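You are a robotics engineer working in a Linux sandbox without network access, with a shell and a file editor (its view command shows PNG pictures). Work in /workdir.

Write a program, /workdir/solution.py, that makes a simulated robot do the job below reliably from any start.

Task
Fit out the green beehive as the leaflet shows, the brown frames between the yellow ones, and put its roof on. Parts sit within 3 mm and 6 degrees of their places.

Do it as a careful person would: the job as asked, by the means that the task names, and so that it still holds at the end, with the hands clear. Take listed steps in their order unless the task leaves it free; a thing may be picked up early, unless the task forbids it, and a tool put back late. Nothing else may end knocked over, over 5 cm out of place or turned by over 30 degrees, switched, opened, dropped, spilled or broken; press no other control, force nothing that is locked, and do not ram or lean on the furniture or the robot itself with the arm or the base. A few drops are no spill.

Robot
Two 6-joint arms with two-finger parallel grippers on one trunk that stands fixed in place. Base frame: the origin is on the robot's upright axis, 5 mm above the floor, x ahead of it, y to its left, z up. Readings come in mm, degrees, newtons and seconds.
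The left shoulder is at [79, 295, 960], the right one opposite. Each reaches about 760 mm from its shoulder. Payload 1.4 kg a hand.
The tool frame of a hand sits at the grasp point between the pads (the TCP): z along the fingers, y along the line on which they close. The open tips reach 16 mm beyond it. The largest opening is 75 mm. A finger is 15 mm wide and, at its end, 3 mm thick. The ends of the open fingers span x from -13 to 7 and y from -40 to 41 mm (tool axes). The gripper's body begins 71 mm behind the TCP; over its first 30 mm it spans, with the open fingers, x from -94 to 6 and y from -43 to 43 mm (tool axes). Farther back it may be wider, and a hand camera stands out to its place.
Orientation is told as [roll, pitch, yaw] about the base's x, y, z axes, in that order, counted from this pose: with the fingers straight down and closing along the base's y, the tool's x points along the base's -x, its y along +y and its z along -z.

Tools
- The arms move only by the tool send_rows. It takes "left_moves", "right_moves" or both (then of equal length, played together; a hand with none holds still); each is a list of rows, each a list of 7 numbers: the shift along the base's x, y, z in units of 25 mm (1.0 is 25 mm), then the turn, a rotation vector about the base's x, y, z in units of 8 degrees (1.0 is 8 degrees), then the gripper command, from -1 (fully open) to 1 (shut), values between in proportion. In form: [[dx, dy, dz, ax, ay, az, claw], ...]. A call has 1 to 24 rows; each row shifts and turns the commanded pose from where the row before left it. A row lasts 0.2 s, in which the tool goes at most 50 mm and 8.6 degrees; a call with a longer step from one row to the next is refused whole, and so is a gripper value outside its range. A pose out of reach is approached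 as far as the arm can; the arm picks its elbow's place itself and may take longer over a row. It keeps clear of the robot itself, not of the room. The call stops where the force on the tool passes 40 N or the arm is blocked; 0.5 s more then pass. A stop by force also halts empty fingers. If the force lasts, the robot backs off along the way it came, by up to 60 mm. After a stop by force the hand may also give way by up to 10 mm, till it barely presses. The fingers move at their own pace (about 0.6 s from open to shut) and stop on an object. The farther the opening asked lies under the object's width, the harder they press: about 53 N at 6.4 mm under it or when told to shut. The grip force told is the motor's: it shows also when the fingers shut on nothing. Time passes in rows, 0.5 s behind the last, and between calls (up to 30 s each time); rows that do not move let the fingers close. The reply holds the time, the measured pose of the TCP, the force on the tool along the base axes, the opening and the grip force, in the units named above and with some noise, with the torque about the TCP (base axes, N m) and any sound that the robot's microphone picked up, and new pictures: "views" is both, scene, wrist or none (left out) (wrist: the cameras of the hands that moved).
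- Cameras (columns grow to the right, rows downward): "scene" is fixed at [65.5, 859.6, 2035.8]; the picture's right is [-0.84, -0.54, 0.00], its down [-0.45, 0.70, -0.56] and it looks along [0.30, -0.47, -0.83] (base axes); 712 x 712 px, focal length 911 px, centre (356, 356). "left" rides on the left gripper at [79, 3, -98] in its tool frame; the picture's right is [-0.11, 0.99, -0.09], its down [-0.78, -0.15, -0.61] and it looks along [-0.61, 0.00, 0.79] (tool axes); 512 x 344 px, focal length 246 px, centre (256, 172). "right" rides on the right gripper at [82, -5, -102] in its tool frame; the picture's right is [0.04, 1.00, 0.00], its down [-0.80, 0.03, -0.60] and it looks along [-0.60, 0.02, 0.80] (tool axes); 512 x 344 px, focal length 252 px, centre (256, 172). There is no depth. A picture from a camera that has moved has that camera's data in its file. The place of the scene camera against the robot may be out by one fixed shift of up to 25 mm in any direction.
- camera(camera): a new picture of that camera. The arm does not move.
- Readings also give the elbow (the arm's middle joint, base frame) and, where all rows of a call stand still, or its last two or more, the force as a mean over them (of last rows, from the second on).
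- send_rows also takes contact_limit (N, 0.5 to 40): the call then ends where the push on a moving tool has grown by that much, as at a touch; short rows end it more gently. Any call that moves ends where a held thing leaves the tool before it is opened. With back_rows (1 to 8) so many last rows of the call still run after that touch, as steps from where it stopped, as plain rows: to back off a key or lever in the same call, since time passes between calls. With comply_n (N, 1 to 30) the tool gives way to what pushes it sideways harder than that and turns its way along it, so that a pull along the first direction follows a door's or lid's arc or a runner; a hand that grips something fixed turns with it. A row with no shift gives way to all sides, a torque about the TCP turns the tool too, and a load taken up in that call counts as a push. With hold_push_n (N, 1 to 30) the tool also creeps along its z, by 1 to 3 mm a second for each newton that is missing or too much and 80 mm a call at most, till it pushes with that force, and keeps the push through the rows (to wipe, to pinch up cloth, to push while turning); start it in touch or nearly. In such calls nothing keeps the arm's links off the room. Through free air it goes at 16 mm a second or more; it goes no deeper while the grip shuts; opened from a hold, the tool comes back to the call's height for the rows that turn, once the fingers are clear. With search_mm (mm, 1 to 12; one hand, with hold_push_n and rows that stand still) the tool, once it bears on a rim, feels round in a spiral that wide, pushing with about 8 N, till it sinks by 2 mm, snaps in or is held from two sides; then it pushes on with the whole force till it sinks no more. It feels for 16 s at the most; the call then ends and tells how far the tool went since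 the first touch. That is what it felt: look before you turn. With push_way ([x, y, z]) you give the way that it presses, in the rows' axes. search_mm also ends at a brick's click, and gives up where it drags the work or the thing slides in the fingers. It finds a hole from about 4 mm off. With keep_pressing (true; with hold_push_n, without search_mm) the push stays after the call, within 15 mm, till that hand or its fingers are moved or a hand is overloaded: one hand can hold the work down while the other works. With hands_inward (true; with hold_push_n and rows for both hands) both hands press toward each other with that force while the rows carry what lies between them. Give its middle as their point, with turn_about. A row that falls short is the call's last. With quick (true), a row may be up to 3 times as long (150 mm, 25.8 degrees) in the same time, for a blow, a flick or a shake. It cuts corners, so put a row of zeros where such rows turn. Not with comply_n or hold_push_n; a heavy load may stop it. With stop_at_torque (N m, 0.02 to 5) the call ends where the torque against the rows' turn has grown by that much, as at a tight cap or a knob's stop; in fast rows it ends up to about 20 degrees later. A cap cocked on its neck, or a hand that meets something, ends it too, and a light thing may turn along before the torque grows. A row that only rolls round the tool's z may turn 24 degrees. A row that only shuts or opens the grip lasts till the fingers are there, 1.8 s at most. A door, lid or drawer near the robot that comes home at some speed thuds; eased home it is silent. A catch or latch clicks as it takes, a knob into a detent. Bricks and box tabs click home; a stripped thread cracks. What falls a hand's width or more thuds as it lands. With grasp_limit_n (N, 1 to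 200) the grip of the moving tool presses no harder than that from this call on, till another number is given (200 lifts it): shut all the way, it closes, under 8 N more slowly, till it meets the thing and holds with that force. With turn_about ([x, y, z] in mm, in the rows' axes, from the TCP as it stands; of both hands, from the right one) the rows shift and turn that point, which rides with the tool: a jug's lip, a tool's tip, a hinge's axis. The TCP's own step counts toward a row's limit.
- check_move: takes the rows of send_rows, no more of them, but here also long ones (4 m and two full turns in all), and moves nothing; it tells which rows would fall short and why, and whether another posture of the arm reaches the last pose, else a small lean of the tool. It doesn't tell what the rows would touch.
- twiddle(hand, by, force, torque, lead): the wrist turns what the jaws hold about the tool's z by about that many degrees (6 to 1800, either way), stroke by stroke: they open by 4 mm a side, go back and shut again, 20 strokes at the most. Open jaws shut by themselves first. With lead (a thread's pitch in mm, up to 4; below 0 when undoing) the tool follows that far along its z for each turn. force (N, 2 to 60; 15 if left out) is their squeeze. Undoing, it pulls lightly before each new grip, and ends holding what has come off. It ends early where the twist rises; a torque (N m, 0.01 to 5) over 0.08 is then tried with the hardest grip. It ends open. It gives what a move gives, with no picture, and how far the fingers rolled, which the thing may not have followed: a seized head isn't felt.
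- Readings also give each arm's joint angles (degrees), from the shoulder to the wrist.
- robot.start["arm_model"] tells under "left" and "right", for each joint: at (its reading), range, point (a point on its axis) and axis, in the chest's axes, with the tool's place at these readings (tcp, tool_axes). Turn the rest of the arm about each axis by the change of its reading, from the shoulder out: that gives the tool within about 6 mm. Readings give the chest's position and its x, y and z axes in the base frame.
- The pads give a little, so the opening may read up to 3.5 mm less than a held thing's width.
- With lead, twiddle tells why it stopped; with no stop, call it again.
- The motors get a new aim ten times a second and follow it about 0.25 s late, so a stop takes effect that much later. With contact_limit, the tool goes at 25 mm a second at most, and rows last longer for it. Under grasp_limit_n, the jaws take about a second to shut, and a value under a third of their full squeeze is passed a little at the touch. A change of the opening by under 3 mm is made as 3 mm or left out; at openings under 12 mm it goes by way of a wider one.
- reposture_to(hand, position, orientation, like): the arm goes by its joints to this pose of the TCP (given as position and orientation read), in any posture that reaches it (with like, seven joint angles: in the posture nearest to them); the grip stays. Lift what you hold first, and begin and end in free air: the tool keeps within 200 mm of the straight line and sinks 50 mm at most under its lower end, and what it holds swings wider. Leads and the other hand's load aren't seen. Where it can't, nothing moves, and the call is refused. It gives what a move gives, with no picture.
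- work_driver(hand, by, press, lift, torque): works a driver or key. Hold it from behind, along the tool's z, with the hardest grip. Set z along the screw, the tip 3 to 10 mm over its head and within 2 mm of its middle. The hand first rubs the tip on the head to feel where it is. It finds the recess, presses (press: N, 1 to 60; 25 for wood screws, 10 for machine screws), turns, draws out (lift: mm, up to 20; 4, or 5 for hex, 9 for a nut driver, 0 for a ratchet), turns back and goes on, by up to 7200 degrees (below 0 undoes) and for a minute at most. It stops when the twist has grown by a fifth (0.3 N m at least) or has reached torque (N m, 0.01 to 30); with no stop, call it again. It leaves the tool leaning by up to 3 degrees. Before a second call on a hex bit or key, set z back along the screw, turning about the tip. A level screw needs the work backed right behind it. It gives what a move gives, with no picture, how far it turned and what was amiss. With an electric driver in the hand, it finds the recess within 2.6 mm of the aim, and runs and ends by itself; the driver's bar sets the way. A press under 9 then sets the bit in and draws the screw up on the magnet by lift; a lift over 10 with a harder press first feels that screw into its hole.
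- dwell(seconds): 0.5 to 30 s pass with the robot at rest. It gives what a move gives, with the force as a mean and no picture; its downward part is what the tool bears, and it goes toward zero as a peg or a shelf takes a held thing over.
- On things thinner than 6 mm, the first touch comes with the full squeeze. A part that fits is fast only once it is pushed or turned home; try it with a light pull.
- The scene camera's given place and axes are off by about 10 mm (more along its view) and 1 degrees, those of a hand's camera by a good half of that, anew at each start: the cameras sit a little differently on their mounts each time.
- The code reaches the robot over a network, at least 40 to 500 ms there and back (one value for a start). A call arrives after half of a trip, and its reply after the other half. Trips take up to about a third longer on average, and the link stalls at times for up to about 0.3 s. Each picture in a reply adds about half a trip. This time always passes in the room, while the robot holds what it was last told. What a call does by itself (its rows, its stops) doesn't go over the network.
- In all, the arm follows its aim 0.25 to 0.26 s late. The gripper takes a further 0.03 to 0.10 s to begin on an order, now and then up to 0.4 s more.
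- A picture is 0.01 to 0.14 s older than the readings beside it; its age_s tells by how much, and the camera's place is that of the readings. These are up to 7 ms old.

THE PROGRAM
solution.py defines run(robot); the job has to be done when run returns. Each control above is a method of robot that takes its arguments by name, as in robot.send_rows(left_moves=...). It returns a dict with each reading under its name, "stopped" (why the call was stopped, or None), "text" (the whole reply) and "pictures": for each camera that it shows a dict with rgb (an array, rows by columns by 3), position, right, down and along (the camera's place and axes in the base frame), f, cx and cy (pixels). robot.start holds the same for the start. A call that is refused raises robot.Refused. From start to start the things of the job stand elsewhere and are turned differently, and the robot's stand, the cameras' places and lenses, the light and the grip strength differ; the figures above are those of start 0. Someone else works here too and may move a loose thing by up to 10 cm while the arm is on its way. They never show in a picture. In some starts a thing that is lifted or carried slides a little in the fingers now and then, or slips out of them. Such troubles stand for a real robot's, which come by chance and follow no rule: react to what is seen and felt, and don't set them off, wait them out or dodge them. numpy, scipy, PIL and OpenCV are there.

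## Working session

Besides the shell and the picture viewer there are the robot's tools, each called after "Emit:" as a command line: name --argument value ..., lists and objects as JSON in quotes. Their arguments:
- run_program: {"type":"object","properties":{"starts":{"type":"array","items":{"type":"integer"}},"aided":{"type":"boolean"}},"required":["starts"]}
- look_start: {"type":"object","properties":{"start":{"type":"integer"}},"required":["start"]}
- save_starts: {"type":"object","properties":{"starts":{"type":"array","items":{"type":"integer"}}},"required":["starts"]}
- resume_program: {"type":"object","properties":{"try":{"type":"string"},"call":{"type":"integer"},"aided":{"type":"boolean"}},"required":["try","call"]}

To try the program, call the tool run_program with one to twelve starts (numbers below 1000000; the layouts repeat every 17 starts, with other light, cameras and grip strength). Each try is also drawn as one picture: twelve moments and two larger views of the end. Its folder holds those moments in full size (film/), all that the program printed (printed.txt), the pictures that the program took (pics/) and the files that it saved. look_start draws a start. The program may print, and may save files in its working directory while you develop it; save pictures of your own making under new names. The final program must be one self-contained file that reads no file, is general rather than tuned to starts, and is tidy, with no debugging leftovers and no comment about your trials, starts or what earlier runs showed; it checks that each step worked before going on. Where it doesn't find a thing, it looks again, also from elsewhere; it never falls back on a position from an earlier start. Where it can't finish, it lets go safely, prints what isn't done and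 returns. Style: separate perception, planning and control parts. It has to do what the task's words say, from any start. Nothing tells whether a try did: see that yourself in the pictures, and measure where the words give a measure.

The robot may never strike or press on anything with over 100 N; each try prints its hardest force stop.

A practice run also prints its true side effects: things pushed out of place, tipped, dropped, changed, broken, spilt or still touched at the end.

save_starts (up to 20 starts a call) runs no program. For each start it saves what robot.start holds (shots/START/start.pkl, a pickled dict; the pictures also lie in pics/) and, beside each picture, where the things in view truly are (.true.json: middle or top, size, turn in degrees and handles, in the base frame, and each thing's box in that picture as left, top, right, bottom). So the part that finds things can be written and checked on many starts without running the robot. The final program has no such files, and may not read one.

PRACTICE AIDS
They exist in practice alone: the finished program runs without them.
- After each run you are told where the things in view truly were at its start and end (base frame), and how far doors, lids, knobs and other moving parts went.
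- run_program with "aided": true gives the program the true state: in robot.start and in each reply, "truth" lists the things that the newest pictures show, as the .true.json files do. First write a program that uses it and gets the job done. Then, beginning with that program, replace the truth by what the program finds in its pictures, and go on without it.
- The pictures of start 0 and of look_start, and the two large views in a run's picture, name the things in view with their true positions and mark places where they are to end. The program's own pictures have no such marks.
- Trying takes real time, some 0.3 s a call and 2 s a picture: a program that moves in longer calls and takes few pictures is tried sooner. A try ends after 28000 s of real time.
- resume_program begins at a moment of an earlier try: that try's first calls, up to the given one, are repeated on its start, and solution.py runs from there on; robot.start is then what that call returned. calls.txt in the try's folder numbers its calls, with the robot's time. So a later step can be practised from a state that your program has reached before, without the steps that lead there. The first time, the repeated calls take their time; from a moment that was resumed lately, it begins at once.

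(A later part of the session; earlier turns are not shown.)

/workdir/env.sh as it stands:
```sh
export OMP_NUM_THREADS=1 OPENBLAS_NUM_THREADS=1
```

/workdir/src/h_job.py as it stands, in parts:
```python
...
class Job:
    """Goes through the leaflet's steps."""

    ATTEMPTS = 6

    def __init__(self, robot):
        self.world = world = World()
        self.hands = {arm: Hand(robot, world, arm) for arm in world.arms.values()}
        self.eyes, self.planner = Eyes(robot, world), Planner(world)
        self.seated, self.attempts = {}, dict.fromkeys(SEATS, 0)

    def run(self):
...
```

```bash
cd /workdir && cat src/e_planning.py
```

```text
# ======================================================================================================
# Planning: room to move
# ======================================================================================================

LINK_BALL_COUNT = sum(len(balls) for balls in LINK_BALLS.values())
UPPER_ARM_COUNT = len(LINK_BALLS[1])
OUTWARD = np.array([[np.cos(angle), np.sin(angle), -0.45] for angle in np.arange(-40, 61, 20) * DEG])


class Room:
    """Tells how near an arm, with what it holds, comes to anything else.

    `poses` overrides where things are (None: nowhere). `load` is the held thing and its pose in the tool.
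    In transit the other arm counts too, and the height over the table counts only in part, which keeps
    the way above things that somebody may have moved.
    """

    FAR = 40.0

    def __init__(self, world, arm, gap, load=None, poses=None, in_transit=False):
        self.arm, self.gap = arm, gap
        poses = {**{thing: thing.pose for thing in world.known()}, **(poses or {})}
        self.things = [(thing, inverse(pose)) for thing, pose in poses.items()
                       if pose is not None and not (load and thing is load[0])]
        self.load = carry(load[1], load[0].skin) if load else None
        self.trunk = carry(world.base.pose, TRUNK + [[-18], [18]])
        self.shoulder = carry(arm.foot.pose, np.outer((-60, -25, 5), Z))
        other = world.other(arm)
        self.other = other.balls(other.posture.joints, other.posture.gap) if in_transit else None
        self.height_share = 0.25 if in_transit else 1
        self.near_edge = world.table[:, 0].min() - 10
        # What stands behind the kit is unknown, so a leaning fence keeps the arm over the kit.
        self.fence = (np.vstack([world.table, (450, 600), (450, -600)]) @ OUTWARD[:, :2].T).max(0) + 70

    def from_things(self, points, radii):
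        gaps = np.minimum(points[..., 2] * self.height_share, (self.fence - points @ OUTWARD.T).min(-1))
        gaps = np.minimum(gaps, outside(np.abs(points - self.trunk.mean(0)) - np.ptp(self.trunk, axis=0) / 2))
        gaps = np.minimum(gaps, self.FAR + radii)
        for thing, back in self.things:
            shape, local = thing.shape, carry(back, points) / thing.scale
            near = (np.abs(local - shape.middle) - (shape.bounds[1] - shape.middle)).max(-1) * thing.scale < gaps
            gaps[near] = np.minimum(gaps[near], shape.distance(local[near]) * thing.scale)
        return gaps - radii

    def clearance(self, joints):
        """The least distance for each row of joint angles; bulky parts count as a little bigger."""
        middles, radii = self.arm.balls(joints, self.gap)
        bulky = radii > 13
        gaps = self.from_things(middles[:, UPPER_ARM_COUNT:], (radii + 4 * bulky)[UPPER_ARM_COUNT:]).min(1)
        hand = bulky & (np.arange(len(radii)) >= LINK_BALL_COUNT) | (np.arange(len(radii)) == LINK_BALL_COUNT)
        spots, sizes = middles[:, hand], radii[hand]
        if self.load is not None:
            load = carry(self.arm.frames(joints)[:, 6], self.load)
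            gaps = np.minimum(gaps, self.from_things(load, 0).min(1))
            gaps = np.minimum(gaps, load[..., 0].mean(1) - self.near_edge)
            spots, sizes = np.concatenate([spots, load[:, ::4]], 1), np.r_[sizes, np.zeros(len(self.load[::4]))]
        own = np.concatenate([middles[:, :UPPER_ARM_COUNT], np.tile(self.shoulder, (len(joints), 1, 1))], 1)
        gaps = np.minimum(gaps, ball_gaps(spots, sizes, own, np.full(own.shape[1], 50)))
        if self.other is not None:
            spots = np.concatenate([spots, middles[:, :LINK_BALL_COUNT]], 1)
            gaps = np.minimum(gaps, ball_gaps(spots, np.r_[sizes, radii[:LINK_BALL_COUNT]], *self.other))
        return gaps


def ball_gaps(middles, radii, other_middles, other_radii):
    squares = (middles ** 2).sum(-1)[..., None] + (other_middles ** 2).sum(-1)[..., None, :] \
        - 2 * middles @ other_middles.swapaxes(-1, -2)
    return (np.sqrt(np.abs(squares)) - radii[:, None] - other_radii).min((-1, -2))


def find_path(room, start, goal, random, margin):
    """Corners of a way through joint space that keeps the margin, except close to its ends; or None."""
    levers = np.array([550, 550, 400, 260, 200, 140])
    at_ends = np.minimum(room.clearance(np.array([start, goal])), margin) - 2

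    def free_part(first, last):
        steps = np.linspace(first, last, int(length((last - first) * levers) / 20) + 2)
        needed = (at_ends + margin ** 2 / 5000 * length((steps[:, None] - [start, goal]) * levers)).min(1)
        return steps[np.logical_and.accumulate(room.clearance(steps) >= np.minimum(needed, margin))]

    def joins(first, last):
        steps = free_part(first, last)
        return len(steps) > 0 and np.allclose(steps[-1], last)

    def nearest(tree, joints):
        return min(tree, key=lambda branch: length((branch[-1] - joints) * levers))

    def shortened(corners):
        last = next((i for i in range(len(corners) - 1, 1, -1) if joins(corners[0], corners[i])), 1)
        return corners if len(corners) == 1 else [corners[0]] + shortened(corners[last:])

    if joins(start, goal):
        return [start, goal]
    trees = [[start]], [[goal]]
    for attempt in range(300):
        spread = min(0.06 + 0.008 * attempt, 0.6)
        target = start + (goal - start) * random.random() + spread * (random.normal(size=6) - (0, 0.7, 0.7, 0, 0, 0))
        target = np.clip(target, JOINT_LOW + 4 * DEG, JOINT_HIGH - 4 * DEG)
        side = attempt % 2
        branch = nearest(trees[side], target)
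        steps = free_part(branch[-1], target)
        if len(steps) > 1:
            trees[side].append(branch + [steps[-1]])
            halves = [trees[side][-1], nearest(trees[1 - side], steps[-1])]
            if joins(steps[-1], halves[1][-1]):
                return shortened(halves[side] + halves[1 - side][::-1])
    return None


def short_of_end(corners, distance):
    """The way as far as where the tool comes within `distance` of its end; only its start if that is near."""
    end = link_frames(corners[-1])[6, :3, 3]
    for index in reversed(range(len(corners) - 1)):
        steps = np.linspace(corners[index], corners[index + 1], 40)
        far = steps[length(link_frames(steps)[:, 6, :3, 3] - end) > distance]
        if len(far):
            return corners[:index + 1] + [far[-1]] * bool(length(far[-1] - far[0]) > 8 * DEG)
    return corners[:1]


# ======================================================================================================
# Planning: the leaflet's steps
# ======================================================================================================

@dataclass
class Gate:
    """A narrow opening that a part enters at `distance` before its place.

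    The section that enters lies `depth` behind the part's leading face. It has `play` to either side
    along the two axes across the way. Over an open `porch` it enters higher by so much, and is then lowered.
    """
    distance: float
    play: tuple
    depth: float = 0.0
    porch: float = 0.0


def ear_gates(depth):
    """A part that hangs by two ears passes the rim of the box, and then two pairs of spacers."""
    return Gate(23.5, (4, 1.3), depth), Gate(6.7, (1.1, 4), depth)


@dataclass(eq=False)
class Seat:
    """Where a part belongs on its host, and the straight way in, which is `depth` long.

    A part that runs in guides may wedge there. It leans from the wall within its play, to give the hand room.
    """
    part: str
    host: str
    place: tuple
    depth: float
    gates: tuple
    way_out: tuple = (0, 0, 1)
    guided: bool = False

    def pose(self, world):
        host = world[self.host]
        return host.pose @ placed(np.multiply(self.place, host.scale)) @ turned(0, 2 * DEG * self.guided)

    def pose_for(self, part, world):
        """The seat's pose at the heading that is nearest to the part's."""
        return max(self.pose(world) @ HANDLING[self.part].turns, key=lambda pose: pose[:3, 0] @ part.pose[:3, 0])

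    def holds(self, part, world, allowance=2.5):
        """Whether the part sits in this seat."""
        miss = inverse(self.pose_for(part, world)) @ part.pose
        middle = part.shape.middle * part.scale
        turn = twist_of(miss)[3:] * (1, 1, HANDLING[self.part].headings < 3)
        return length(carry(miss, middle[None])[0] - middle) < allowance and length(turn) < 5 * DEG

    def exit(self, world):
        """From its place to where the part is clear of its host."""
        host = world[self.host]
        return host.pose[:3, :3] @ self.way_out * (self.depth * host.scale + 18)


SLIDE_GATES = (Gate(37.4, (0.9, 1.1)),)
FRAME_GATES = (Gate(91.9, (6, 5)), *ear_gates(91.9))
SEATS = [
    Seat('landing board', 'hive', (ENTRANCE_X, FRONT - 26, 7.8), 32.3, (Gate(32.3, (0.8, 3), porch=2.4),), (0, -1, 0),
         guided=True),
    Seat('entrance slide', 'hive', (ENTRANCE_X, FRONT - 2.4, 21.8), 38, SLIDE_GATES, guided=True),
    Seat('vent slide', 'hive', (VENT_X, FRONT - 2.4, 21.8), 38, SLIDE_GATES, guided=True),
    Seat('feeder', 'hive', (79.3, 0, 49), 93.5, (Gate(86, (4, 6)), Gate(70, (4, 3.8)), *ear_gates(70))),
    Seat('float', 'feeder', (0, 0, 4.3), 89, (Gate(79.4, (2.1, 2.5)),)),
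    Seat('excluder', 'hive', (40.3, 0, 15.7), 127, (Gate(103.3, (5, 1.5)), *ear_gates(103.3))),
    Seat('brood frame', 'hive', (-21.9, 0, 27.1), 115.4, FRAME_GATES),
    Seat('brood frame', 'hive', (-56, 0, 27.1), 115.4, FRAME_GATES),
    Seat('honey frame', 'hive', (12.2, 0, 27.1), 115.4, FRAME_GATES),
    Seat('honey frame', 'hive', (-90, 0, 27.1), 115.4, FRAME_GATES),
    Seat('crown board', 'hive', (0, 0, 134.9), 7.6, (Gate(7.6, (1.3, 1.1)),)),
    Seat('feed bung', 'crown board', FEED_HOLE + (-0.9,), 8.4, (Gate(8.4, (0.85, 0.85)),)),
    Seat('cell plug', 'crown board', CELL_HOLE + (-0.9,), 8.4, (Gate(8.4, (0.8, 0.8)),)),
    Seat('roof', 'hive', (0, 0, 130), 31, (Gate(12.5, (2.4, 2.4)),)),
]


# ======================================================================================================
# Planning: grasps and regrasps
# ======================================================================================================

@dataclass
class Pinch:
    """A place at which the pads can hold a part, the line on which they close, and the width there."""
    point: tuple
    across: np.ndarray
    width: float
    cost: float = 0.0


@dataclass
class Handling:
    """How a part can be held, at how many headings it is alike, its newtons, and whether it stands safely."""
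    pinches: list
    headings: int
    weight: float
    stands: bool = True

    @property
    def turns(self):
        return turned(2, np.arange(self.headings) * 2 * np.pi / self.headings)


def bar_pinches(top, width):
    return [Pinch((0, y, top - 4.5), X, width, abs(y) / 25) for y in (0, -18, 18, -33, 33, -41, 41)] \
        + [Pinch((0, y, top - 6.8), Z, 13.6, 6) for y in (-58, 58)]


FRAME_PINCHES = bar_pinches(105.7, 17.8) + [Pinch((0, y, 60), X, 17.8, 3) for y in (-42, 42)]
SLIDE_PINCHES = [Pinch((0, -14, 52), X, 13.4), Pinch((0, 0, 51), X, 40, 1.5), Pinch((0, 0, 12), X, 40, 1.5),
                 Pinch((0, 0, 9), Y, 4.1, 0.5), Pinch((0, -10, 53), Y, 23.9, 0.5)]
HANDLING = {
    'landing board': Handling([Pinch((0, -21, 17.5), X, 29.2), Pinch((0, -21.2, 16), Y, 9.6)], 1, 0.2),
    'entrance slide': Handling(SLIDE_PINCHES, 1, 0.15, stands=False),
    'vent slide': Handling(SLIDE_PINCHES, 1, 0.15, stands=False),
    'feeder': Handling([Pinch((22.2, y, 72), X, 2, abs(y) / 30) for y in (-15, 0, 15)], 2, 0.6),
    'float': Handling([Pinch((0, 0, 67), turned(2, angle * DEG)[:3, 0], 11.8) for angle in range(0, 180, 15)], 2, 0.15),
    'excluder': Handling(bar_pinches(116.8, 12), 2, 0.3, stands=False),
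    'brood frame': Handling(FRAME_PINCHES, 2, 0.5, stands=False),
    'honey frame': Handling(FRAME_PINCHES, 2, 0.5, stands=False),
    'crown board': Handling([Pinch((0, 0, 19.5), X, 43.5), Pinch((0, 0, 19.5), Y, 15.3)], 1, 1.3),
    'feed bung': Handling([Pinch((0, 0, 19), X, 39.3)], 24, 0.15),
    'cell plug': Handling([Pinch((0, 0, 19), X, 30.5)], 24, 0.1),
    'roof': Handling([Pinch((x, 0, 52.5), Y, 16, x / 10) for x in (0, 15, 30)], 2, 3.2),
}


@dataclass
class Grip:
    """A hand at a part: the tool's pose in the part's frame, and the width between the pads."""
    arm: ArmModel
    tool: np.ndarray
    width: float
    cost: float = 0.0

    def resembles(self, other, spacing):
        return self.arm is other.arm and np.abs((self.tool - other.tool) / (1, 1, 1, 50)).max() < spacing

    def balls(self):
        """The open hand in the part's frame, with room to spare."""
        balls = gripper_balls(self.width + 12, self.arm.camera_mount[:3, 3])
        return carry(self.tool, balls[:, :3]), 1.4 * balls[:, 3]


@dataclass
class Move:
    """Take the part with `grip` and bring it to `pose`: into its seat, onto the table, or to the taker."""
    part: Thing
    grip: Grip
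    pose: np.ndarray
    cost: float
    seat: Seat = None
    taker: Grip = None


def all_grips(arm, part):
    grips = []
    for pinch in HANDLING[part.name].pinches:
        for across in (pinch.across, -pinch.across):
            down = -Z if abs(across[2]) < 0.5 else Y
            upright = placed(np.multiply(pinch.point, part.scale), np.c_[np.cross(across, down), across, down])
            grips += [Grip(arm, tool, pinch.width * part.scale, pinch.cost)
                      for tool in upright @ turned(1, np.arange(-180, 180, 4) * DEG) @ placed(-PAD_MIDDLE)]
    balls = {width: gripper_balls(width + 6, arm.camera_mount[:3, 3]) for width in {grip.width for grip in grips}}
    return [grip for grip in grips if (part.shape.distance(carry(grip.tool, balls[grip.width][:, :3]) / part.scale)
                                       * part.scale > balls[grip.width][:, 3]).all()]


def backed_off(tools, distance=45, rising=1.0):
    """Where open fingers are after they have left a part backward and upward, along their pads."""
    up = Z - tools[..., :3, 1] * tools[..., 2:3, 1]
    back = -tools[..., :3, 2] * (0.01 + tools[..., 2:3, 2] ** 2)
    return placed(distance * unit(rising * up + back)) @ tools


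def posture_cost(joints):
    room = joint_room(joints) / DEG
    return np.where(room > 3, np.maximum(0, 16 - room) ** 2 / 50, np.inf)


def in_sight(eye, points, scene, middles, radii):
    """Which points neither the things of the scene nor some balls hide from an eye."""
    rays, depths = unit(points - eye), length(points - eye)
    nearest = np.clip((middles - eye) @ rays.T, 0, depths)[..., None] * rays + eye
    past_balls = (length(nearest - middles[:, None]) > radii[:, None] + 4).all(0)
    return past_balls & (cast_rays(eye, rays, scene)[0] > depths - 3)


def cost_of(option):
    return option.cost


def varied(grips, spacing, count):
    """The cheapest grips of each arm, without those that are much like a cheaper one."""
    chosen = {grip.arm: [] for grip in grips}
    for grip in sorted(grips, key=cost_of):
        if len(chosen[grip.arm]) < count and not any(grip.resembles(other, spacing) for other in chosen[grip.arm]):
            chosen[grip.arm].append(grip)
    return sum(chosen.values(), [])


class Planner:
    """Chooses the hand and the grip for a part, and a regrasp where no one grip will do."""

    REGRASP_COST = 5.0
    SET_DOWN = 30 * Z

    def __init__(self, world):
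        self.world = world
        self.random = np.random.default_rng(0)
        self.failures = []  # the moves that went wrong

    def next_move(self, parts, seat):
        """The best Move toward the seat for one of the parts, or None."""
        givers = {part: self._givers(part) for part in parts}
        moves = [move for part in parts for move in self._into_seat(givers[part], part, seat)]
        if min(map(cost_of, moves), default=np.inf) > self.REGRASP_COST + 4:
            part = min(parts, key=lambda part: min(map(cost_of, givers[part]), default=np.inf))
            grips = self._grips(part)
            givers, last = varied(givers[part], 0.15, 40), self._into_seat(grips, part, seat)
            moves += self._regrasps(part, givers, last)
            moves = moves or self._regrasps(part, givers, self._regrasps(part, varied(grips, 0.4, 120), last))
        return min(moves, key=cost_of, default=None)

    def put_away(self, part):
        """A Move that sets the held part on the table, or None."""
        holders = self._givers(part)
        return min(self._by_table(part, holders, holders), key=cost_of, default=None)

    def lift(self, part):
        """The way that frees a part from what it rests in."""
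        for seat in SEATS:
            if seat.part == part.name and part.parent is self.world[seat.host]:
                return seat.exit(self.world)
        low = carry(part.pose, part.skin)[:, 2].min()
        tops = [carry(host.pose, host.corners)[:, 2].max() for host in part.stack[1:]]
        return Z * max(max(tops, default=0) - low + 16, 40)

    def opening(self, grip, part):
        """The gap at which the fingers have the most room, beside the part and beside its neighbours."""
        joints = grip.arm.joints_for(np.array([backed_off(part.pose @ grip.tool, way) for way in (0, 12, 30)]))
        gaps = np.minimum(grip.width + np.array([5, 8, 12, 16, 22]), FULL_GAP)
        return max(gaps, key=lambda gap: min((gap - grip.width) / 2, 1 + np.nanmin(
            Room(self.world, grip.arm, gap, poses={part: None}).clearance(joints), initial=Room.FAR)))

    def _outlooks(self, room, spot, eyes, margin):
        """The free postures that put the arm's camera at one of the eyes, turned to the spot; and those eyes."""
        along = unit(spot - eyes)
        right = unit(np.cross(along, self.random.normal(size=eyes.shape)))
        cameras = placed(eyes, np.stack([right, np.cross(along, right), along], -1)) @ turned(0, -20 * DEG)
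        joints = room.arm.joints_for(cameras @ inverse(room.arm.camera_mount))
        good = np.flatnonzero(joint_room(joints) > 5 * DEG)[:600]
        if len(good):
            good = good[room.clearance(joints[good]) > margin]
        return joints[good], eyes[good]

    def viewpoints(self, arm, spot, count=3):
        """High postures from which the arm's camera sees the spot, each from another side."""
        load = self.world.held_by(arm)
        room = Room(self.world, arm, arm.posture.gap, load and (load, load.local_pose), in_transit=True)
        eyes = spot * (1, 1, 0) + self.random.normal(size=(2500, 3)) * (130, 130, 30) + (-60, 0, 370)
        joints, eyes = self._outlooks(room, spot, eyes, 35)
        scene, back = [(thing, thing.pose) for thing in self.world.known() if thing is not load], unit(eyes - spot)
        worth, chosen = back[:, 2] ** 2 * np.where(cast_rays(spot + 20 * Z, back, scene)[0] > 1e3, 1, 0.3), []
        while len(chosen) < count and worth.max(initial=0) > 0:
            chosen.append(joints[worth.argmax()])
            worth *= np.minimum(length(back - back[worth.argmax()]) / 0.8, 1)
        return chosen

    def lookout(self, move):
        """A posture from which the idle arm sees the part go into its seat across the other camera's view."""
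        part, worker, arm = move.part, move.grip.arm, self.world.other(move.grip.arm)
        poses = placed(np.outer((0, 0.25, 0.6, 1), move.seat.exit(self.world))) @ move.pose
        tools = poses @ inverse(part.local_pose)
        middles, radii = worker.balls(np.nan_to_num(worker.joints_for(np.r_[tools, backed_off(tools[:1])])), FULL_GAP)
        room = Room(self.world, arm, arm.posture.gap, in_transit=True)
        room.other = np.vstack(middles[:, radii > 7]), np.tile(radii[radii > 7], len(middles))
        spot = carry(tools[1], PAD_MIDDLE[None])[0] - 25 * Z
        backs = unit(self.random.normal(size=(9000, 3)) * (1, 1, 0.3) + 1.1 * Z)
        joints, eyes = self._outlooks(room, spot, spot + backs * self.random.uniform(200, 520, (9000, 1)), 32)
        aside = length(np.cross(unit(eyes - spot), unit((tools[1] @ worker.camera_mount)[:3, 3] - spot)))
        worth = aside ** 2 / np.maximum(length(eyes - spot), 200 + part.shape.radius)
        best = np.argsort(-worth)[:60]
        scene = [(thing, thing.pose) for thing in self.world.known() if thing is not part]
        points = carry(poses[1], part.shape.edge_points[::12] * part.scale)
        worth = [worth[i] * in_sight(eyes[i], points, scene, middles[1], radii).mean() for i in best]
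        return joints[best[np.argmax(worth)]] if worth else None

    def _rate(self, grips, part, pose, way_out):
        """For each grip: the cost of moving the part between `pose` and `way_out`, and its best heading."""
        turns = HANDLING[part.name].turns
        tools = pose @ turns[:, None] @ np.array([grip.tool for grip in grips])
        costs = np.full(tools.shape[:2], np.inf)
        for arm, width in {(grip.arm, grip.width) for grip in grips}:
            some = np.array([grip.arm is arm and grip.width == width for grip in grips])
            costs[:, some] = self._rate_tools(arm, width, tools[:, some].reshape(-1, 4, 4), part,
                                              way_out).reshape(len(turns), -1)
        return [(grip, grip.cost + cost, turn) for grip, cost, turn in zip(grips, costs.min(0), turns[costs.argmin(0)])
                if np.isfinite(cost)]

    def _rate_tools(self, arm, width, tools, part, way_out):
        shares = np.linspace(0, 1, 2 + int(length(way_out) / 45))
        joints = arm.joints_for(np.concatenate([placed(shares[:, None, None] * way_out) @ tools, [backed_off(tools)]]))
        costs = posture_cost(joints).max(0)
        some = np.isfinite(costs)
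        if some.any():
            room = Room(self.world, arm, width + 3, poses={part: None})
            gaps = room.clearance(joints[:, some].reshape(-1, 6)).reshape(len(joints), -1)
            costs[some] += np.where(gaps.min(0) > -0.3, np.maximum(0, 6 - gaps.min(0)) ** 2 / 8, np.inf) \
                + np.maximum(0, 15 - gaps[-2:].min(0)) / 8
        looking_down = -(tools @ arm.camera_mount)[:, 2, 2]
        return costs + 2 * (0.8 - np.minimum(looking_down, 0.8)) ** 2

    def _wary(self, grip, part):
        """A grip costs the more, the more often its like has failed."""
        count = sum(move.part is part and grip.resembles(move.grip, 0.25) for move in self.failures)
        return replace(grip, cost=grip.cost + count ** 2)

    def _grips(self, part):
        return [self._wary(grip, part) for arm in self.world.arms.values() for grip in all_grips(arm, part)]

    def _givers(self, part):
        """The grips with which the part can be taken from where it is."""
        if isinstance(part.parent, ArmModel):
            return [self._wary(Grip(part.parent, inverse(part.local_pose), part.parent.posture.gap + 1), part)]
        return [replace(grip, tool=turn @ grip.tool, cost=cost)
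                for grip, cost, turn in self._rate(self._grips(part), part, part.pose, self.lift(part))]

    def _into_seat(self, grips, part, seat):
        pose = seat.pose(self.world)
        return [Move(part, grip, pose @ turn, cost, seat)
                for grip, cost, turn in grips and self._rate(grips, part, pose, seat.exit(self.world))]

    def _regrasps(self, part, givers, next_moves):
        """Moves of the givers after which one of the next moves can begin."""
        handling, moves = HANDLING[part.name], []
        takers = varied([replace(move.grip, cost=move.cost) for move in next_moves], 0.15, 3 + 36 // handling.headings)
        takers = [replace(grip, tool=turn @ grip.tool) for grip in takers for turn in handling.turns]
        if givers and takers:
            moves = self._by_table(part, givers, takers) if handling.stands else []
            moves = moves or [move for arm in self.world.arms.values() for move in self._by_hand(
                part, [grip for grip in givers if grip.arm is arm], [grip for grip in takers if grip.arm is not arm])]
        return moves

    @staticmethod
    def _reach(grips, poses, retreats=(0,)):
        """The cost of the arm's posture for each pose of a part (rows) and each grip (columns)."""
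        back = placed(np.outer(retreats, -Z))[:, None]
        return np.transpose([grip.cost + posture_cost(grip.arm.joints_for(poses @ grip.tool @ back)).max(0)
                             for grip in grips])

    def free_places(self, part):
        """Upright poses on the table that are clear of everything else, and how cramped each is."""
        world = self.world
        spots = grid(*(np.arange(low, high, 30) for low, high in WORK_AREA.T), [0])
        poses = placed(spots)[:, None] @ turned(2, np.arange(0, 360, 20) * DEG)
        poses = self.random.permutation(poses.reshape(-1, 4, 4))
        outline = grid(*np.linspace(*part.shape.bounds[:, :2], 7).T, [3]) * part.scale
        poses = poses[world.overhang(poses[:, :3, 3]) < -20 - 0.15 * part.shape.radius]
        overhang, gaps = world.overhang(carry(poses, part.corners)).max(1), np.full(len(poses), 60.0)
        for thing in set(world.known()) - {part}:
            local = carry(inverse(thing.middle_pose) @ poses, outline)
            gaps = np.minimum(gaps, outside(np.abs(local) - np.ptp(thing.corners, axis=0) / 2).min(1))
        return poses[gaps > 18][:2500], ((60 - gaps) / 30 + np.maximum(overhang, 0) / 20)[gaps > 18][:2500]

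    def _by_table(self, part, givers, takers):
        """Regrasps for which the part is set down."""
        poses, cramped = self.free_places(part)
        rough, moves = cramped + sum(self._reach(grips, poses).min(1) for grips in (givers, takers)), []
        for tried, i in enumerate(np.argsort(rough)[:min(60, np.isfinite(rough).sum())]):
            taking = [cost for _, cost, _ in self._rate(takers, part, poses[i], self.SET_DOWN)]
            moves += [Move(part, grip, poses[i] @ turn, cost + min(taking) + cramped[i] + self.REGRASP_COST)
                      for grip, cost, turn in taking and self._rate(givers, part, poses[i], self.SET_DOWN)]
            if moves and tried > 8:
                break
        return moves

    def _by_hand(self, part, givers, takers):
        """Hand-overs in the free air between the arms."""
        if not givers or not takers:
            return []
        count = 1200 + 3000 // len(givers)
        draws = self.random.normal(size=(count, 6)) * (35, 50, 45, 0.7, 0.7, 0) + (375, 0, 230, 0, 0, 0)
        poses = moved(draws) @ turned(2, self.random.uniform(0, 2 * np.pi, count)) @ placed(-part.shape.middle)
        taking = self._reach(takers, poses, (0, 70)) + (length(draws[:, 3:]) + (draws[:, 2] - 200) / 80)[:, None]
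        hands, moves = [taker.balls() for taker in takers], []
        for giver, giving in zip(givers, self._reach(givers, poses, (0, 70)).T):
            apart = np.array([ball_gaps(*giver.balls(), *hand) for hand in hands])
            costs = giving[:, None] + taking + np.where(apart > 2, np.maximum(0, 15 - apart) / 3, np.inf)
            for i in np.argsort(costs.min(1))[:4 + 60 // len(givers)]:
                taker = takers[costs[i].argmin()]
                if np.isfinite(costs[i].min()) and self._can_meet(part, poses[i], (giver, taker)):
                    moves.append(Move(part, giver, poses[i], costs[i].min() + self.REGRASP_COST, taker=taker))
                    break
        return moves

    def _can_meet(self, part, pose, grips):
        arms = []
        for grip in grips:
            joints = grip.arm.joints_for(np.array([backed_off(pose @ grip.tool, way, 0) for way in (0, 70)]))
            room = Room(self.world, grip.arm, grip.width + 12, (part, inverse(grip.tool)))
            if room.clearance(joints).min() < 25:
                return False
            arms.append(grip.arm.balls(joints[0], grip.width + 12))
        return all(ball_gaps(middles[:LINK_BALL_COUNT], radii[:LINK_BALL_COUNT], *other) > 25
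                   for (middles, radii), other in (arms, arms[::-1]))
```

```bash
cd /workdir && cat src/g_control.py
```

```text
# ======================================================================================================
# Control
# ======================================================================================================

ROW_UNITS = np.array([25.0] * 3 + [8 * DEG] * 3)
MOST_ROWS = 24


class Setback(Exception):
    """Something did not go as planned, so the step has to be looked at anew."""


class Servo:
    """Learns where the soft, rubbing joints of an arm come to rest against their command."""

    STIFFNESS = np.array([80, 80, 80, 10, 10, 10])  # N m for a radian
    FRICTION = np.array([0.38, 0.25, 0.21, 0.095, 0.087, 0.07])  # N m
    LOAD_FRICTION = np.array([0.1, 0.1, 0.1, 0, 0, 0])
    JERK = np.array([0.07, 0.1, 0.08, 0.18, 0.15, 0.14]) * DEG
    AIMING_ERROR = 0.85

    def __init__(self):
        self.belief = Belief()
        self.friction = self.belief.add(np.full(6, 0.15), 1)
        self.sag = self.belief.add(np.full(6, 0.1 * DEG), (0, 0.13 * DEG, 0, 0, 0, 0))
        self.weight = self.belief.add([0])
        self.load_middle = np.zeros(3)

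    def bear(self, weight, middle=(0, 0, 0)):
        self.belief.fade(self.weight, 0, (0.4 * weight) ** 2)
        self.belief.mean[self.weight], self.load_middle = weight, np.asarray(middle, float)

    @classmethod
    def scatter(cls, joints):
        """In columns: the chance errors with which a move ends, as turns of the joints."""
        return np.c_[np.diag(cls.JERK), cls.AIMING_ERROR * np.linalg.inv(joint_twists(link_frames(joints)).T)[:, :3]]

    def _slopes(self, joints, ways):
        frames = link_frames(joints)
        friction = self.FRICTION + self.LOAD_FRICTION * np.abs(gravity_torques(frames))
        levers = joint_twists(frames) @ np.r_[-Z, np.cross(Z, carry(frames[6], self.load_middle[None])[0])] / 1e3
        return np.c_[-np.diag(ways * friction / self.STIFFNESS), np.eye(6), levers / self.STIFFNESS]

    def aim(self, joints, ways):
        """The command that brings the joints, turning in these ways, to these angles."""
        return joints - self._slopes(joints, ways) @ self.belief.mean

    def learn(self, before, joints, aim, ways):
        """Takes in where a move through free air has ended."""
        belief = self.belief
        belief.fade(self.sag, 1, np.eye(6) * min(length(joints - before), 1) * (0.04 * DEG) ** 2)
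        went = (joints - before) * ways > 0.8 * DEG
        slopes, scatter = self._slopes(joints, ways)[went], 1.3 * self.scatter(joints)[went]
        belief.observe(slopes, (joints - aim)[went] - slopes @ belief.mean, scatter @ scatter.T, gate=16)


def squares(matrices):
    return (matrices ** 2).sum((1, 2))


def eased(shares):
    return shares ** 2 * (3 - 2 * shares)


def paced(corners):
    """One set of joint angles for each row along a way, slow near its corners."""
    rows = []
    for first, last in zip(corners, corners[1:]):
        tools = link_frames(np.linspace(first, last, 9))[:, 6]
        steps = twist_of(inverse(tools[:-1]) @ tools[1:])
        count = 8 * max(length(steps[:, :3]).max() / 28, length(steps[:, 3:]).max() / (5 * DEG))
        shares = np.linspace(0, 1, 3 + int(max(count, np.abs(last - first).max() / (6 * DEG))))[1:, None]
        rows += list(first + (last - first) * eased(shares))
    return np.array(rows)


class Hand:
    """Moves one arm and its gripper, and keeps the world's postures up to date."""

    ALLOWED_TURN = 1.2 * DEG

    def __init__(self, robot, world, arm):
        self.robot, self.world, self.arm, self.name = robot, world, arm, arm.hand
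        self.servo = Servo()
        self.command, self.claw = read_tool(robot.start, self.name), -1.0
        arm.take_posture(Posture(read_joints(robot.start, self.name), FULL_GAP))
        arm.trust_reading()
        arm.camera_mount = inverse(placed(SHOULDERS[self.name]) @ self.command) \
            @ read_camera(robot.start['pictures'][self.name])

    @property
    def joints(self):
        return self.arm.posture.joints

    @property
    def gap(self):
        return self.arm.posture.gap

    def _read(self, reply):
        for name, arm in self.world.arms.items():
            joints = read_joints(reply, name)
            play = np.clip(arm.posture.play - (joints[0] - arm.posture.joints[0]) / arm.PLAY, -1, 1)
            strain = Servo.STIFFNESS * np.nan_to_num(joints - solve_joints(self.command)) * (not reply['stopped'])
            arm.take_posture(Posture(joints, reply[name + '_finger_gap'], play,
                                     strain if arm is self.arm else arm.posture.strain))

    def _rows(self, aims):
        poses = [self.command]
        for pose in link_frames(np.clip(aims, JOINT_LOW - 4 * DEG * (np.arange(6) == 2), JOINT_HIGH))[:, 6]:
            step = twist_of(inverse(poses[-1]) @ pose) / ROW_UNITS
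            poses += list(between(poses[-1], pose, 2 + int(max(length(step[:3]) / 1.9, length(step[3:]))))[1:])
        poses = np.array(poses)
        turns = Rotation.from_matrix(poses[1:, :3, :3] @ poses[:-1, :3, :3].swapaxes(1, 2)).as_rotvec()
        steps = np.c_[np.diff(poses[:, :3, 3], axis=0), turns] / ROW_UNITS
        return np.c_[steps, np.full(len(steps), self.claw)], poses[1:]

    def _send(self, aims):
        rows, poses = self._rows(np.vstack([aims, aims[-1]]))
        for some in np.array_split(np.arange(len(rows)), -(-len(rows) // MOST_ROWS)):
            reply = self.robot.send_rows(**{self.name + '_moves': rows[some].tolist()})
            self.command = moved(twist_of(poses[some[-1]]))
            self._read(reply)
            if reply['stopped'] or any('out of reach' in key for key in reply):
                self._start_afresh(reply)
                raise Setback(f"the {self.name} arm was stopped: {reply['stopped'] or 'out of reach'}")

    def _start_afresh(self, reply):
        """After a stop the robot's commanded pose is unknown, so it is set to where the tool is."""
        self.command = read_tool(reply, self.name)
        with suppress(self.robot.Refused):
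            self._read(self.robot.reposture_to(hand=self.name, position=reply[self.name + '_position'],
                                               orientation=reply[self.name + '_orientation']))

    def follow(self, path, urge=0.0):
        """Goes through rows of joint angles. Each joint is led ahead by what its friction, give and play take."""
        if not np.isfinite(path).all():
            raise Setback(f'the {self.name} arm does not reach')
        aims, ways, marks = [], np.zeros(6), self.joints
        for joints in path:
            going = np.abs(joints - marks) > 0.7 * Servo.JERK
            ways, marks = np.where(going, np.sign(joints - marks), ways), np.where(going, joints, marks)
            aim = self.servo.aim(joints, ways)
            aim += self.arm.GIVE * (self.arm.posture.strain - Servo.STIFFNESS * (joints - aim))
            aim[0] += abs(ways[0]) * (ways[0] + self.arm.posture.play) * self.arm.PLAY
            aims.append(aim + ways * urge)
        self._send(np.array(aims))
        return aims[-1], ways

    def swing(self, corners):
        """Goes through free air by way of some postures."""
        before = self.joints
        aim, ways = self.follow(paced([before, *corners]))
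        self.servo.learn(before, self.joints, aim, ways)

    def glide(self, tool, sway=None):
        """Goes straight to a tool pose. Swaying to and fro by a twist keeps a held part from wedging."""
        before, step = self.joints, twist_of(inverse(self.arm.pose) @ tool)
        if sway is None:
            count = 4 + int(max(length(step[:3]) / 9, length(step[3:]) / (3 * DEG)))
            twists = step * eased(np.linspace(0, 1, count)[1:, None])
        else:
            shares = np.linspace(0, 1, MOST_ROWS)[1:, None]
            twists = step * shares + sway * np.sin(8 * np.pi * shares)
        aim, ways = self.follow(self.arm.joints_for(self.arm.pose @ moved(twists)))
        if sway is None:
            self.servo.learn(before, self.joints, aim, ways)

    def settle(self, tool, points, gauge, nudges=5):
        """Nudges the tool till the points that ride on it are near enough to where `tool` has them.

        The rows of `gauge` turn a miss into shares of what is allowed. Joints move in jerks, so each
        nudge moves as few as will do.
        """
        choices, urge = grid(*[(0, 1)] * 6)[:, None], np.zeros(6)
        for _ in range(nudges):
            before, pose = self.joints, self.arm.pose
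            spots, axes = carry(pose, points), joint_twists(self.arm.frames(before))[:, 3:]
            misses = np.r_[((carry(tool, points) - spots) @ gauge.T).ravel(),
                           twist_of(tool @ inverse(pose))[3:] / self.ALLOWED_TURN][:, None]
            slopes = np.c_[(self.arm.velocities(spots) @ gauge.T).reshape(6, -1), axes / self.ALLOWED_TURN].T * choices
            normal = slopes.swapaxes(1, 2) @ slopes
            turns = np.linalg.solve(normal + 1e-4 * np.trace(normal[-1]) * np.eye(6), slopes.swapaxes(1, 2) @ misses)
            left = squares(slopes @ turns - misses) + 0.3 * squares(slopes @ Servo.scatter(before))
            if np.abs(misses).max() < 1 or left.min() > 0.85 * left[0]:
                return
            turn = turns[left.argmin(), :, 0]
            self.follow((before + np.sign(turn) * np.maximum(np.abs(turn), 0.8 * Servo.JERK))[None], urge)
            trace('nudge', self, before, turn, urge, np.abs(misses).max())
            stuck = np.abs(self.joints - before) < 0.3 * np.abs(turn)
            urge = np.where(stuck, urge + 0.6 * Servo.JERK, 0)

    def relax(self):
        """Stops pressing on whatever the hand touches."""
        self.follow(self.joints[None])

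    def set_gap(self, gap):
        self.claw = float(np.clip(1 - 2 * gap / FULL_GAP, -1, 1))
        self.follow(np.tile(self.joints, (4, 1)))


def sway_of(part, axis):
    """The twist of the tool that turns a held part a little about one of its own axes."""
    return adjoint(part.local_pose) @ np.r_[0, 0, 0, axis * min(2.5 * DEG, 2 / part.shape.radius)]


class Insertion:
    """Brings a held part straight into its seat. Before each gate it lines the part up without touching.

    Offsets are told from the seat, along the two axes across the way in and along the way out.
    """

    STROKE, STEP = 6.0, 32.0

    def __init__(self, hand, part, seat, watch):
        self.hand, self.part, self.seat, self.watch = hand, part, seat, watch
        self.own_axes = np.array([X, np.cross(seat.way_out, X), seat.way_out])
        self.random = np.random.default_rng()

    @property
    def goal(self):
        return self.seat.pose_for(self.part, self.hand.world)

    @property
    def axes(self):
        return self.own_axes @ self.seat.pose(self.hand.world)[:3, :3].T

    def offsets(self, points):
        return (carry(self.part.pose, points) - carry(self.goal, points)) @ self.axes.T

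    def tool(self, left, aside=(0, 0)):
        return placed(np.r_[aside, left] @ self.axes) @ self.goal @ inverse(self.part.local_pose)

    def section(self, gate):
        """The corners, on the part, of the section that enters the gate."""
        heights = self.part.corners @ self.own_axes[2]
        return self.part.corners[heights < heights.mean()] + gate.depth * self.part.scale * self.own_axes[2]

    def run(self):
        self.watch()
        for gate in self.seat.gates:
            self._enter(gate)
        self._go_home()
        self._centre()

    def withdraw(self):
        way_out = self.seat.exit(self.hand.world)
        done = self.offsets(self.part.corners)[:, 2].min()
        self.hand.glide(placed(unit(way_out) * max(length(way_out) - done, 0)) @ self.hand.arm.pose,
                        sway_of(self.part, self.own_axes[1]) if self.seat.guided else None)

    def _go_home(self):
        for beyond in (1.5, 3, 5):
            if self.seat.guided or beyond > 2:
                self.hand.glide(self.tool(-beyond), sway_of(self.part, self.own_axes[1]))
            else:
                self._advance(-beyond)
            self.watch()
            trace('home', self, self.part.corners)
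            left = self.offsets(self.part.corners)[:, 2]
            if left.mean() + left.min() < 3:
                return
        raise Setback(f'the {self.part.name} does not go home')

    def _centre(self):
        """Brings a part with much play to the middle of its seat."""
        corners = self.part.corners
        for _ in range(3):
            if self.seat.guided or length(self.offsets(corners).mean(0) / (1.5, 1.5, 3)) < 1:
                return
            self.hand.settle(self.tool(0.5), carry(self.part.local_pose, corners), self.axes / [[0.9], [0.9], [1.5]])
            self.watch()
            trace('centred', self, corners)

    def _advance(self, left, aside=(0, 0)):
        start = self.offsets(self.part.corners)[:, 2].mean()
        for stop in np.linspace(start, left, 2 + int(max(start - left, 0) / self.STEP))[1:]:
            self.hand.glide(self.tool(stop, aside))
            if length(self.offsets(self.part.corners).mean(0) - (*aside, max(stop, 0))) > 9:
                trace('caught', self, self.part.corners)
                raise Setback(f'the {self.part.name} catches on something')

    def _enter(self, gate):
        """Each stroke that fails makes it less likely that the gate is where the stroke went."""
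        distance, section = gate.distance * self.part.scale, self.section(gate)
        hover = 4 + 0.012 * length(np.ptp(section, axis=0))
        places = self.random.standard_t(2, (300, 2)).clip(-6, 6) * 0.5 * min(gate.play)
        places, odds = np.vstack([(0, 0), places, -places]) + (0, gate.porch), np.ones(601)

        def fitting(aims):
            return np.exp(-(((places - aims) / gate.play) ** 4).sum(-1))

        for _ in range(9):
            aim = places[(fitting(places[:, None]) @ odds - length(places - places[0])).argmax()]
            self._advance(distance + hover, aim)
            self.watch()
            trace(f'hover {distance:.1f} aim {aim.round(1)}', self, section)
            stroke, aim = self._line_up(section, np.r_[aim, distance], hover, gate.play)
            trace(f'lined {aim.round(1)}', self, section)
            self._thrust(stroke, section, distance - 3)
            self.watch()
            offsets = self.offsets(section)
            trace('stroke', self, section)
            astray = np.abs(offsets[:, :2].mean(0) - places[0]) > np.add(gate.play, 2.5)
            if offsets[:, 2].max() < distance - 1.8 and not astray.any():
                if gate.porch:
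                    self.hand.glide(self.tool(offsets[:, 2].mean() - 1, (0, -2)))
                    trace('lowered', self, section)
                return
            odds *= 1 - 0.75 * fitting(aim)
        raise Setback(f'the {self.part.name} does not go in')

    def _thrust(self, stroke, section, enough):
        """Turns the joints by the stroke, and once more with some urge if friction has left them short."""
        goal = self.hand.joints + stroke
        for urge in (0, 3 * Servo.JERK):
            rest = (goal - self.hand.joints) * (stroke != 0)
            self.hand.follow(self.hand.joints + np.linspace(0, rest, 4)[1:], urge)
            if self.offsets(section)[:, 2].max() < enough:
                return

    def _line_up(self, section, entry, hover, play):
        """Returns the turn of the joints that takes the section through the gate, and where it will enter."""
        turn, drift = self._plain_stroke(carry(self.part.pose, section))
        across = np.c_[np.eye(2), drift]
        gauge = np.vstack([across / (0.4 * np.c_[play].T + 0.1), Z / 2.5]) @ self.axes
        self.hand.settle(self.tool(entry[2] + hover, entry[:2] - hover * drift),
                         carry(self.part.local_pose, section), gauge, 9)
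        offset = self.offsets(section).mean(0) - entry * Z
        return turn * (offset[2] + self.STROKE), across @ offset

    def _plain_stroke(self, spots):
        """The turn of as few joints as will move the spots a mm inward, and how far they drift meanwhile."""
        choices = grid(*[(0, 1)] * 6)[1:, None]
        motions = self.hand.arm.velocities(spots) @ self.axes.T
        common = motions.mean(1)
        slopes = np.c_[common, 3 * (motions - common[:, None]).reshape(6, -1)].T * choices
        wanted = np.r_[-Z, np.zeros(spots.size)][:, None]
        turns = np.linalg.solve(slopes.swapaxes(1, 2) @ slopes + 250 * np.eye(6), slopes.swapaxes(1, 2) @ wanted)
        stray = slopes[:, :2] @ Servo.scatter(self.hand.joints)
        turn = turns[(12 * squares(slopes @ turns - wanted) + squares(stray) + 0.5 * squares(choices)).argmin(), :, 0]
        motion = turn @ common
        return turn / -motion[2], motion[:2] / -motion[2]
```

```bash
cd /workdir && . ./env.sh && python build.py && time python dev/mock.py 17 2>&1 | tail -15; cat build.py; cat dev/log.py dev/tr.py
```

```text
17 calls 449 pics 431 open 0 52
import sys,glob
s=''.join(open(f).read() for f in sorted(glob.glob('/workdir/src/*.py')))
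open('/workdir/dev/sol.py','w').write(s)
if len(sys.argv)>1:
    for f in sys.argv[1:]:
        if f!='final': s+='\n\n'+open('/workdir/dev/'+f+'.py').read()
    open('/workdir/solution.py','w').write(s)
import pickle, time as _time, traceback, zlib as _zlib
class _Logged:
    def __init__(s, robot):
        s.robot, s.start, s.Refused, s.calls = robot, robot.start, robot.Refused, [('start', {}, s.slim(robot.start))]
    @staticmethod
    def slim(r):
        r = dict(r); r['pictures'] = {c: {k: v for k, v in p.items() if k != 'rgb'} for c, p in (r.get('pictures') or {}).items()}; r['wall'] = _time.time(); return r
    def __getattr__(s, name):
        def call(**kw):
            try: r = getattr(s.robot, name)(**kw)
            except s.Refused as e:
                s.calls.append((name, kw, str(e))); print('REFUSED', name, e); raise
            s.calls.append((name, kw, s.slim(r)))
            if r.get('heard') or r.get('stopped'): trace('HEARD/STOPPED', r.get('heard'), r.get('stopped'))
            if r.get('time', 0) > SIM_LIMIT: raise SystemError('sim limit')
            return r
        return call
class _Notes:
    def append(s, note):
        with open('notes.pkl', 'ab') as f: pickle.dump(note, f)
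_run = run
NOTES, EVENTS, SIM_LIMIT = _Notes(), [], 6000
def _dump(): pickle.dump(dict(calls=ROBOT.calls, events=EVENTS), open('log.pkl', 'wb'))
def run(robot):
    global ROBOT
    np.set_printoptions(precision=2, suppress=True, linewidth=170)
    ROBOT = _Logged(robot)
    try: _run(ROBOT)
    except Exception: trace('CRASH', traceback.format_exc()); print(traceback.format_exc()[-300:])
    finally:
        _dump(); print('calls', len(ROBOT.calls), 'cpu', round(_time.process_time()), 'rss', __import__('resource').getrusage(0).ru_maxrss // 1000)

_U = np.array([1, 1, 1, DEG, DEG, DEG])
_OUT = open('trace.txt', 'w', buffering=1)
def _p(*a): print(*a, file=_OUT)
def _f(v): return '[' + ' '.join(f'{x:.1f}' for x in np.ravel(v)) + ']'
def _miss(part, goal):
    m = placed(part.shape.middle * part.scale); return _f(twist_of(inverse(goal @ m) @ part.pose @ m) / _U)
def _now(): return round(next(c[2]['time'] for c in ROBOT.calls[::-1] if isinstance(c[2], dict) and 'time' in c[2]))
_W0 = _time.time()
def trace(what, *a):
    n = len(ROBOT.calls) - 1; tilt = lambda g: f"{g.arm.hand[0]}{np.degrees(np.arctan2(-g.tool[2,0],-g.tool[2,2])):.0f} w{g.width:.0f} {_f(carry(g.tool, PAD_MIDDLE[None]))}"
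    if what == 'nudge': EVENTS.append((n, what, a[0].name, a[1], a[2], a[3], a[0].joints - a[1], a[4]))
    elif a and isinstance(a[0], Insertion):
        o = a[0].offsets(a[1]); t = twist_of(inverse(a[0].seat.pose(a[0].hand.world)) @ a[0].part.pose @ inverse(a[0].goal) @ a[0].seat.pose(a[0].hand.world))[3:] / DEG
        EVENTS.append((n, what, SEATS.index(a[0].seat), o, t))
        _p(n, '   ', what, _f(o.mean(0)), _f(t), f'max {o[:, 2].max():.1f}', '' if 'lined' in what else LAST[0])
    elif what == 'move': m = a[0]; _p(n, 'MOVE', m and (m.part.name, tilt(m.grip), round(float(m.cost), 1), 'seat' if m.seat else tilt(m.taker) if m.taker else 'table'), 'cpu', round(_time.process_time()), 'sim', _now(), 'wall', round(_time.time() - _W0))
    elif what in ('before grasp', 'lifted'): _p(n, '  ', what, _f(twist_of(inverse(a[1].arm.pose) @ a[0].pose @ a[1].tool) / _U), 'gap', a[1].arm.posture.gap, LAST[0])
    elif what == 'seated': _p(n, '  SEATED', a[0].name, _miss(a[0], a[1].pose_for(a[0], a[2])), LAST[0])
    else: _p(n, what, *a)
    if what in ('move', 'SETBACK'): _dump()
LAST = ['']
_follow = Eyes._follow
def _logged_follow(self, picture, things, needed):
    before = pickle.dumps(state_of(self.world)); s = _follow(self, picture, things, needed)
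    NOTES.append((len(ROBOT.calls) - 1, getattr(picture.carrier, 'hand', 'scene'), _zlib.compress(before, 1), self.world.belief.mean.copy()))
    LAST[0] = ' '.join(f'{t.name[:5]}:{u.share:.2f}/{u.expected:.0f}' for t, u in s.items() if t in needed or u.under(.5))
    return s
Eyes._follow = _logged_follow
def state_of(W):
    ref = lambda p: None if p is None else p.hand if isinstance(p, ArmModel) else W.things.index(p)
    return dict(mean=W.belief.mean, cov=W.belief.cov[np.triu_indices(len(W.belief.mean))], things=[(t.name, ref(t.parent), t.anchor, t.misses) for t in W.things], table=W.table, scene=W.scene_camera.anchor,
                arms={h: (a.posture.joints, a.posture.gap, a.posture.play, a.camera_mount, a.posture.strain) for h, a in W.arms.items()})
real	0m54.069s
user	0m46.223s
sys	0m1.730s
```

```bash
cd /workdir && sed -i 's/ATTEMPTS = 6/ATTEMPTS = 8/' src/h_job.py && python build.py log tr && cp -r src bak/src_v5
```

```text
(no output)
```

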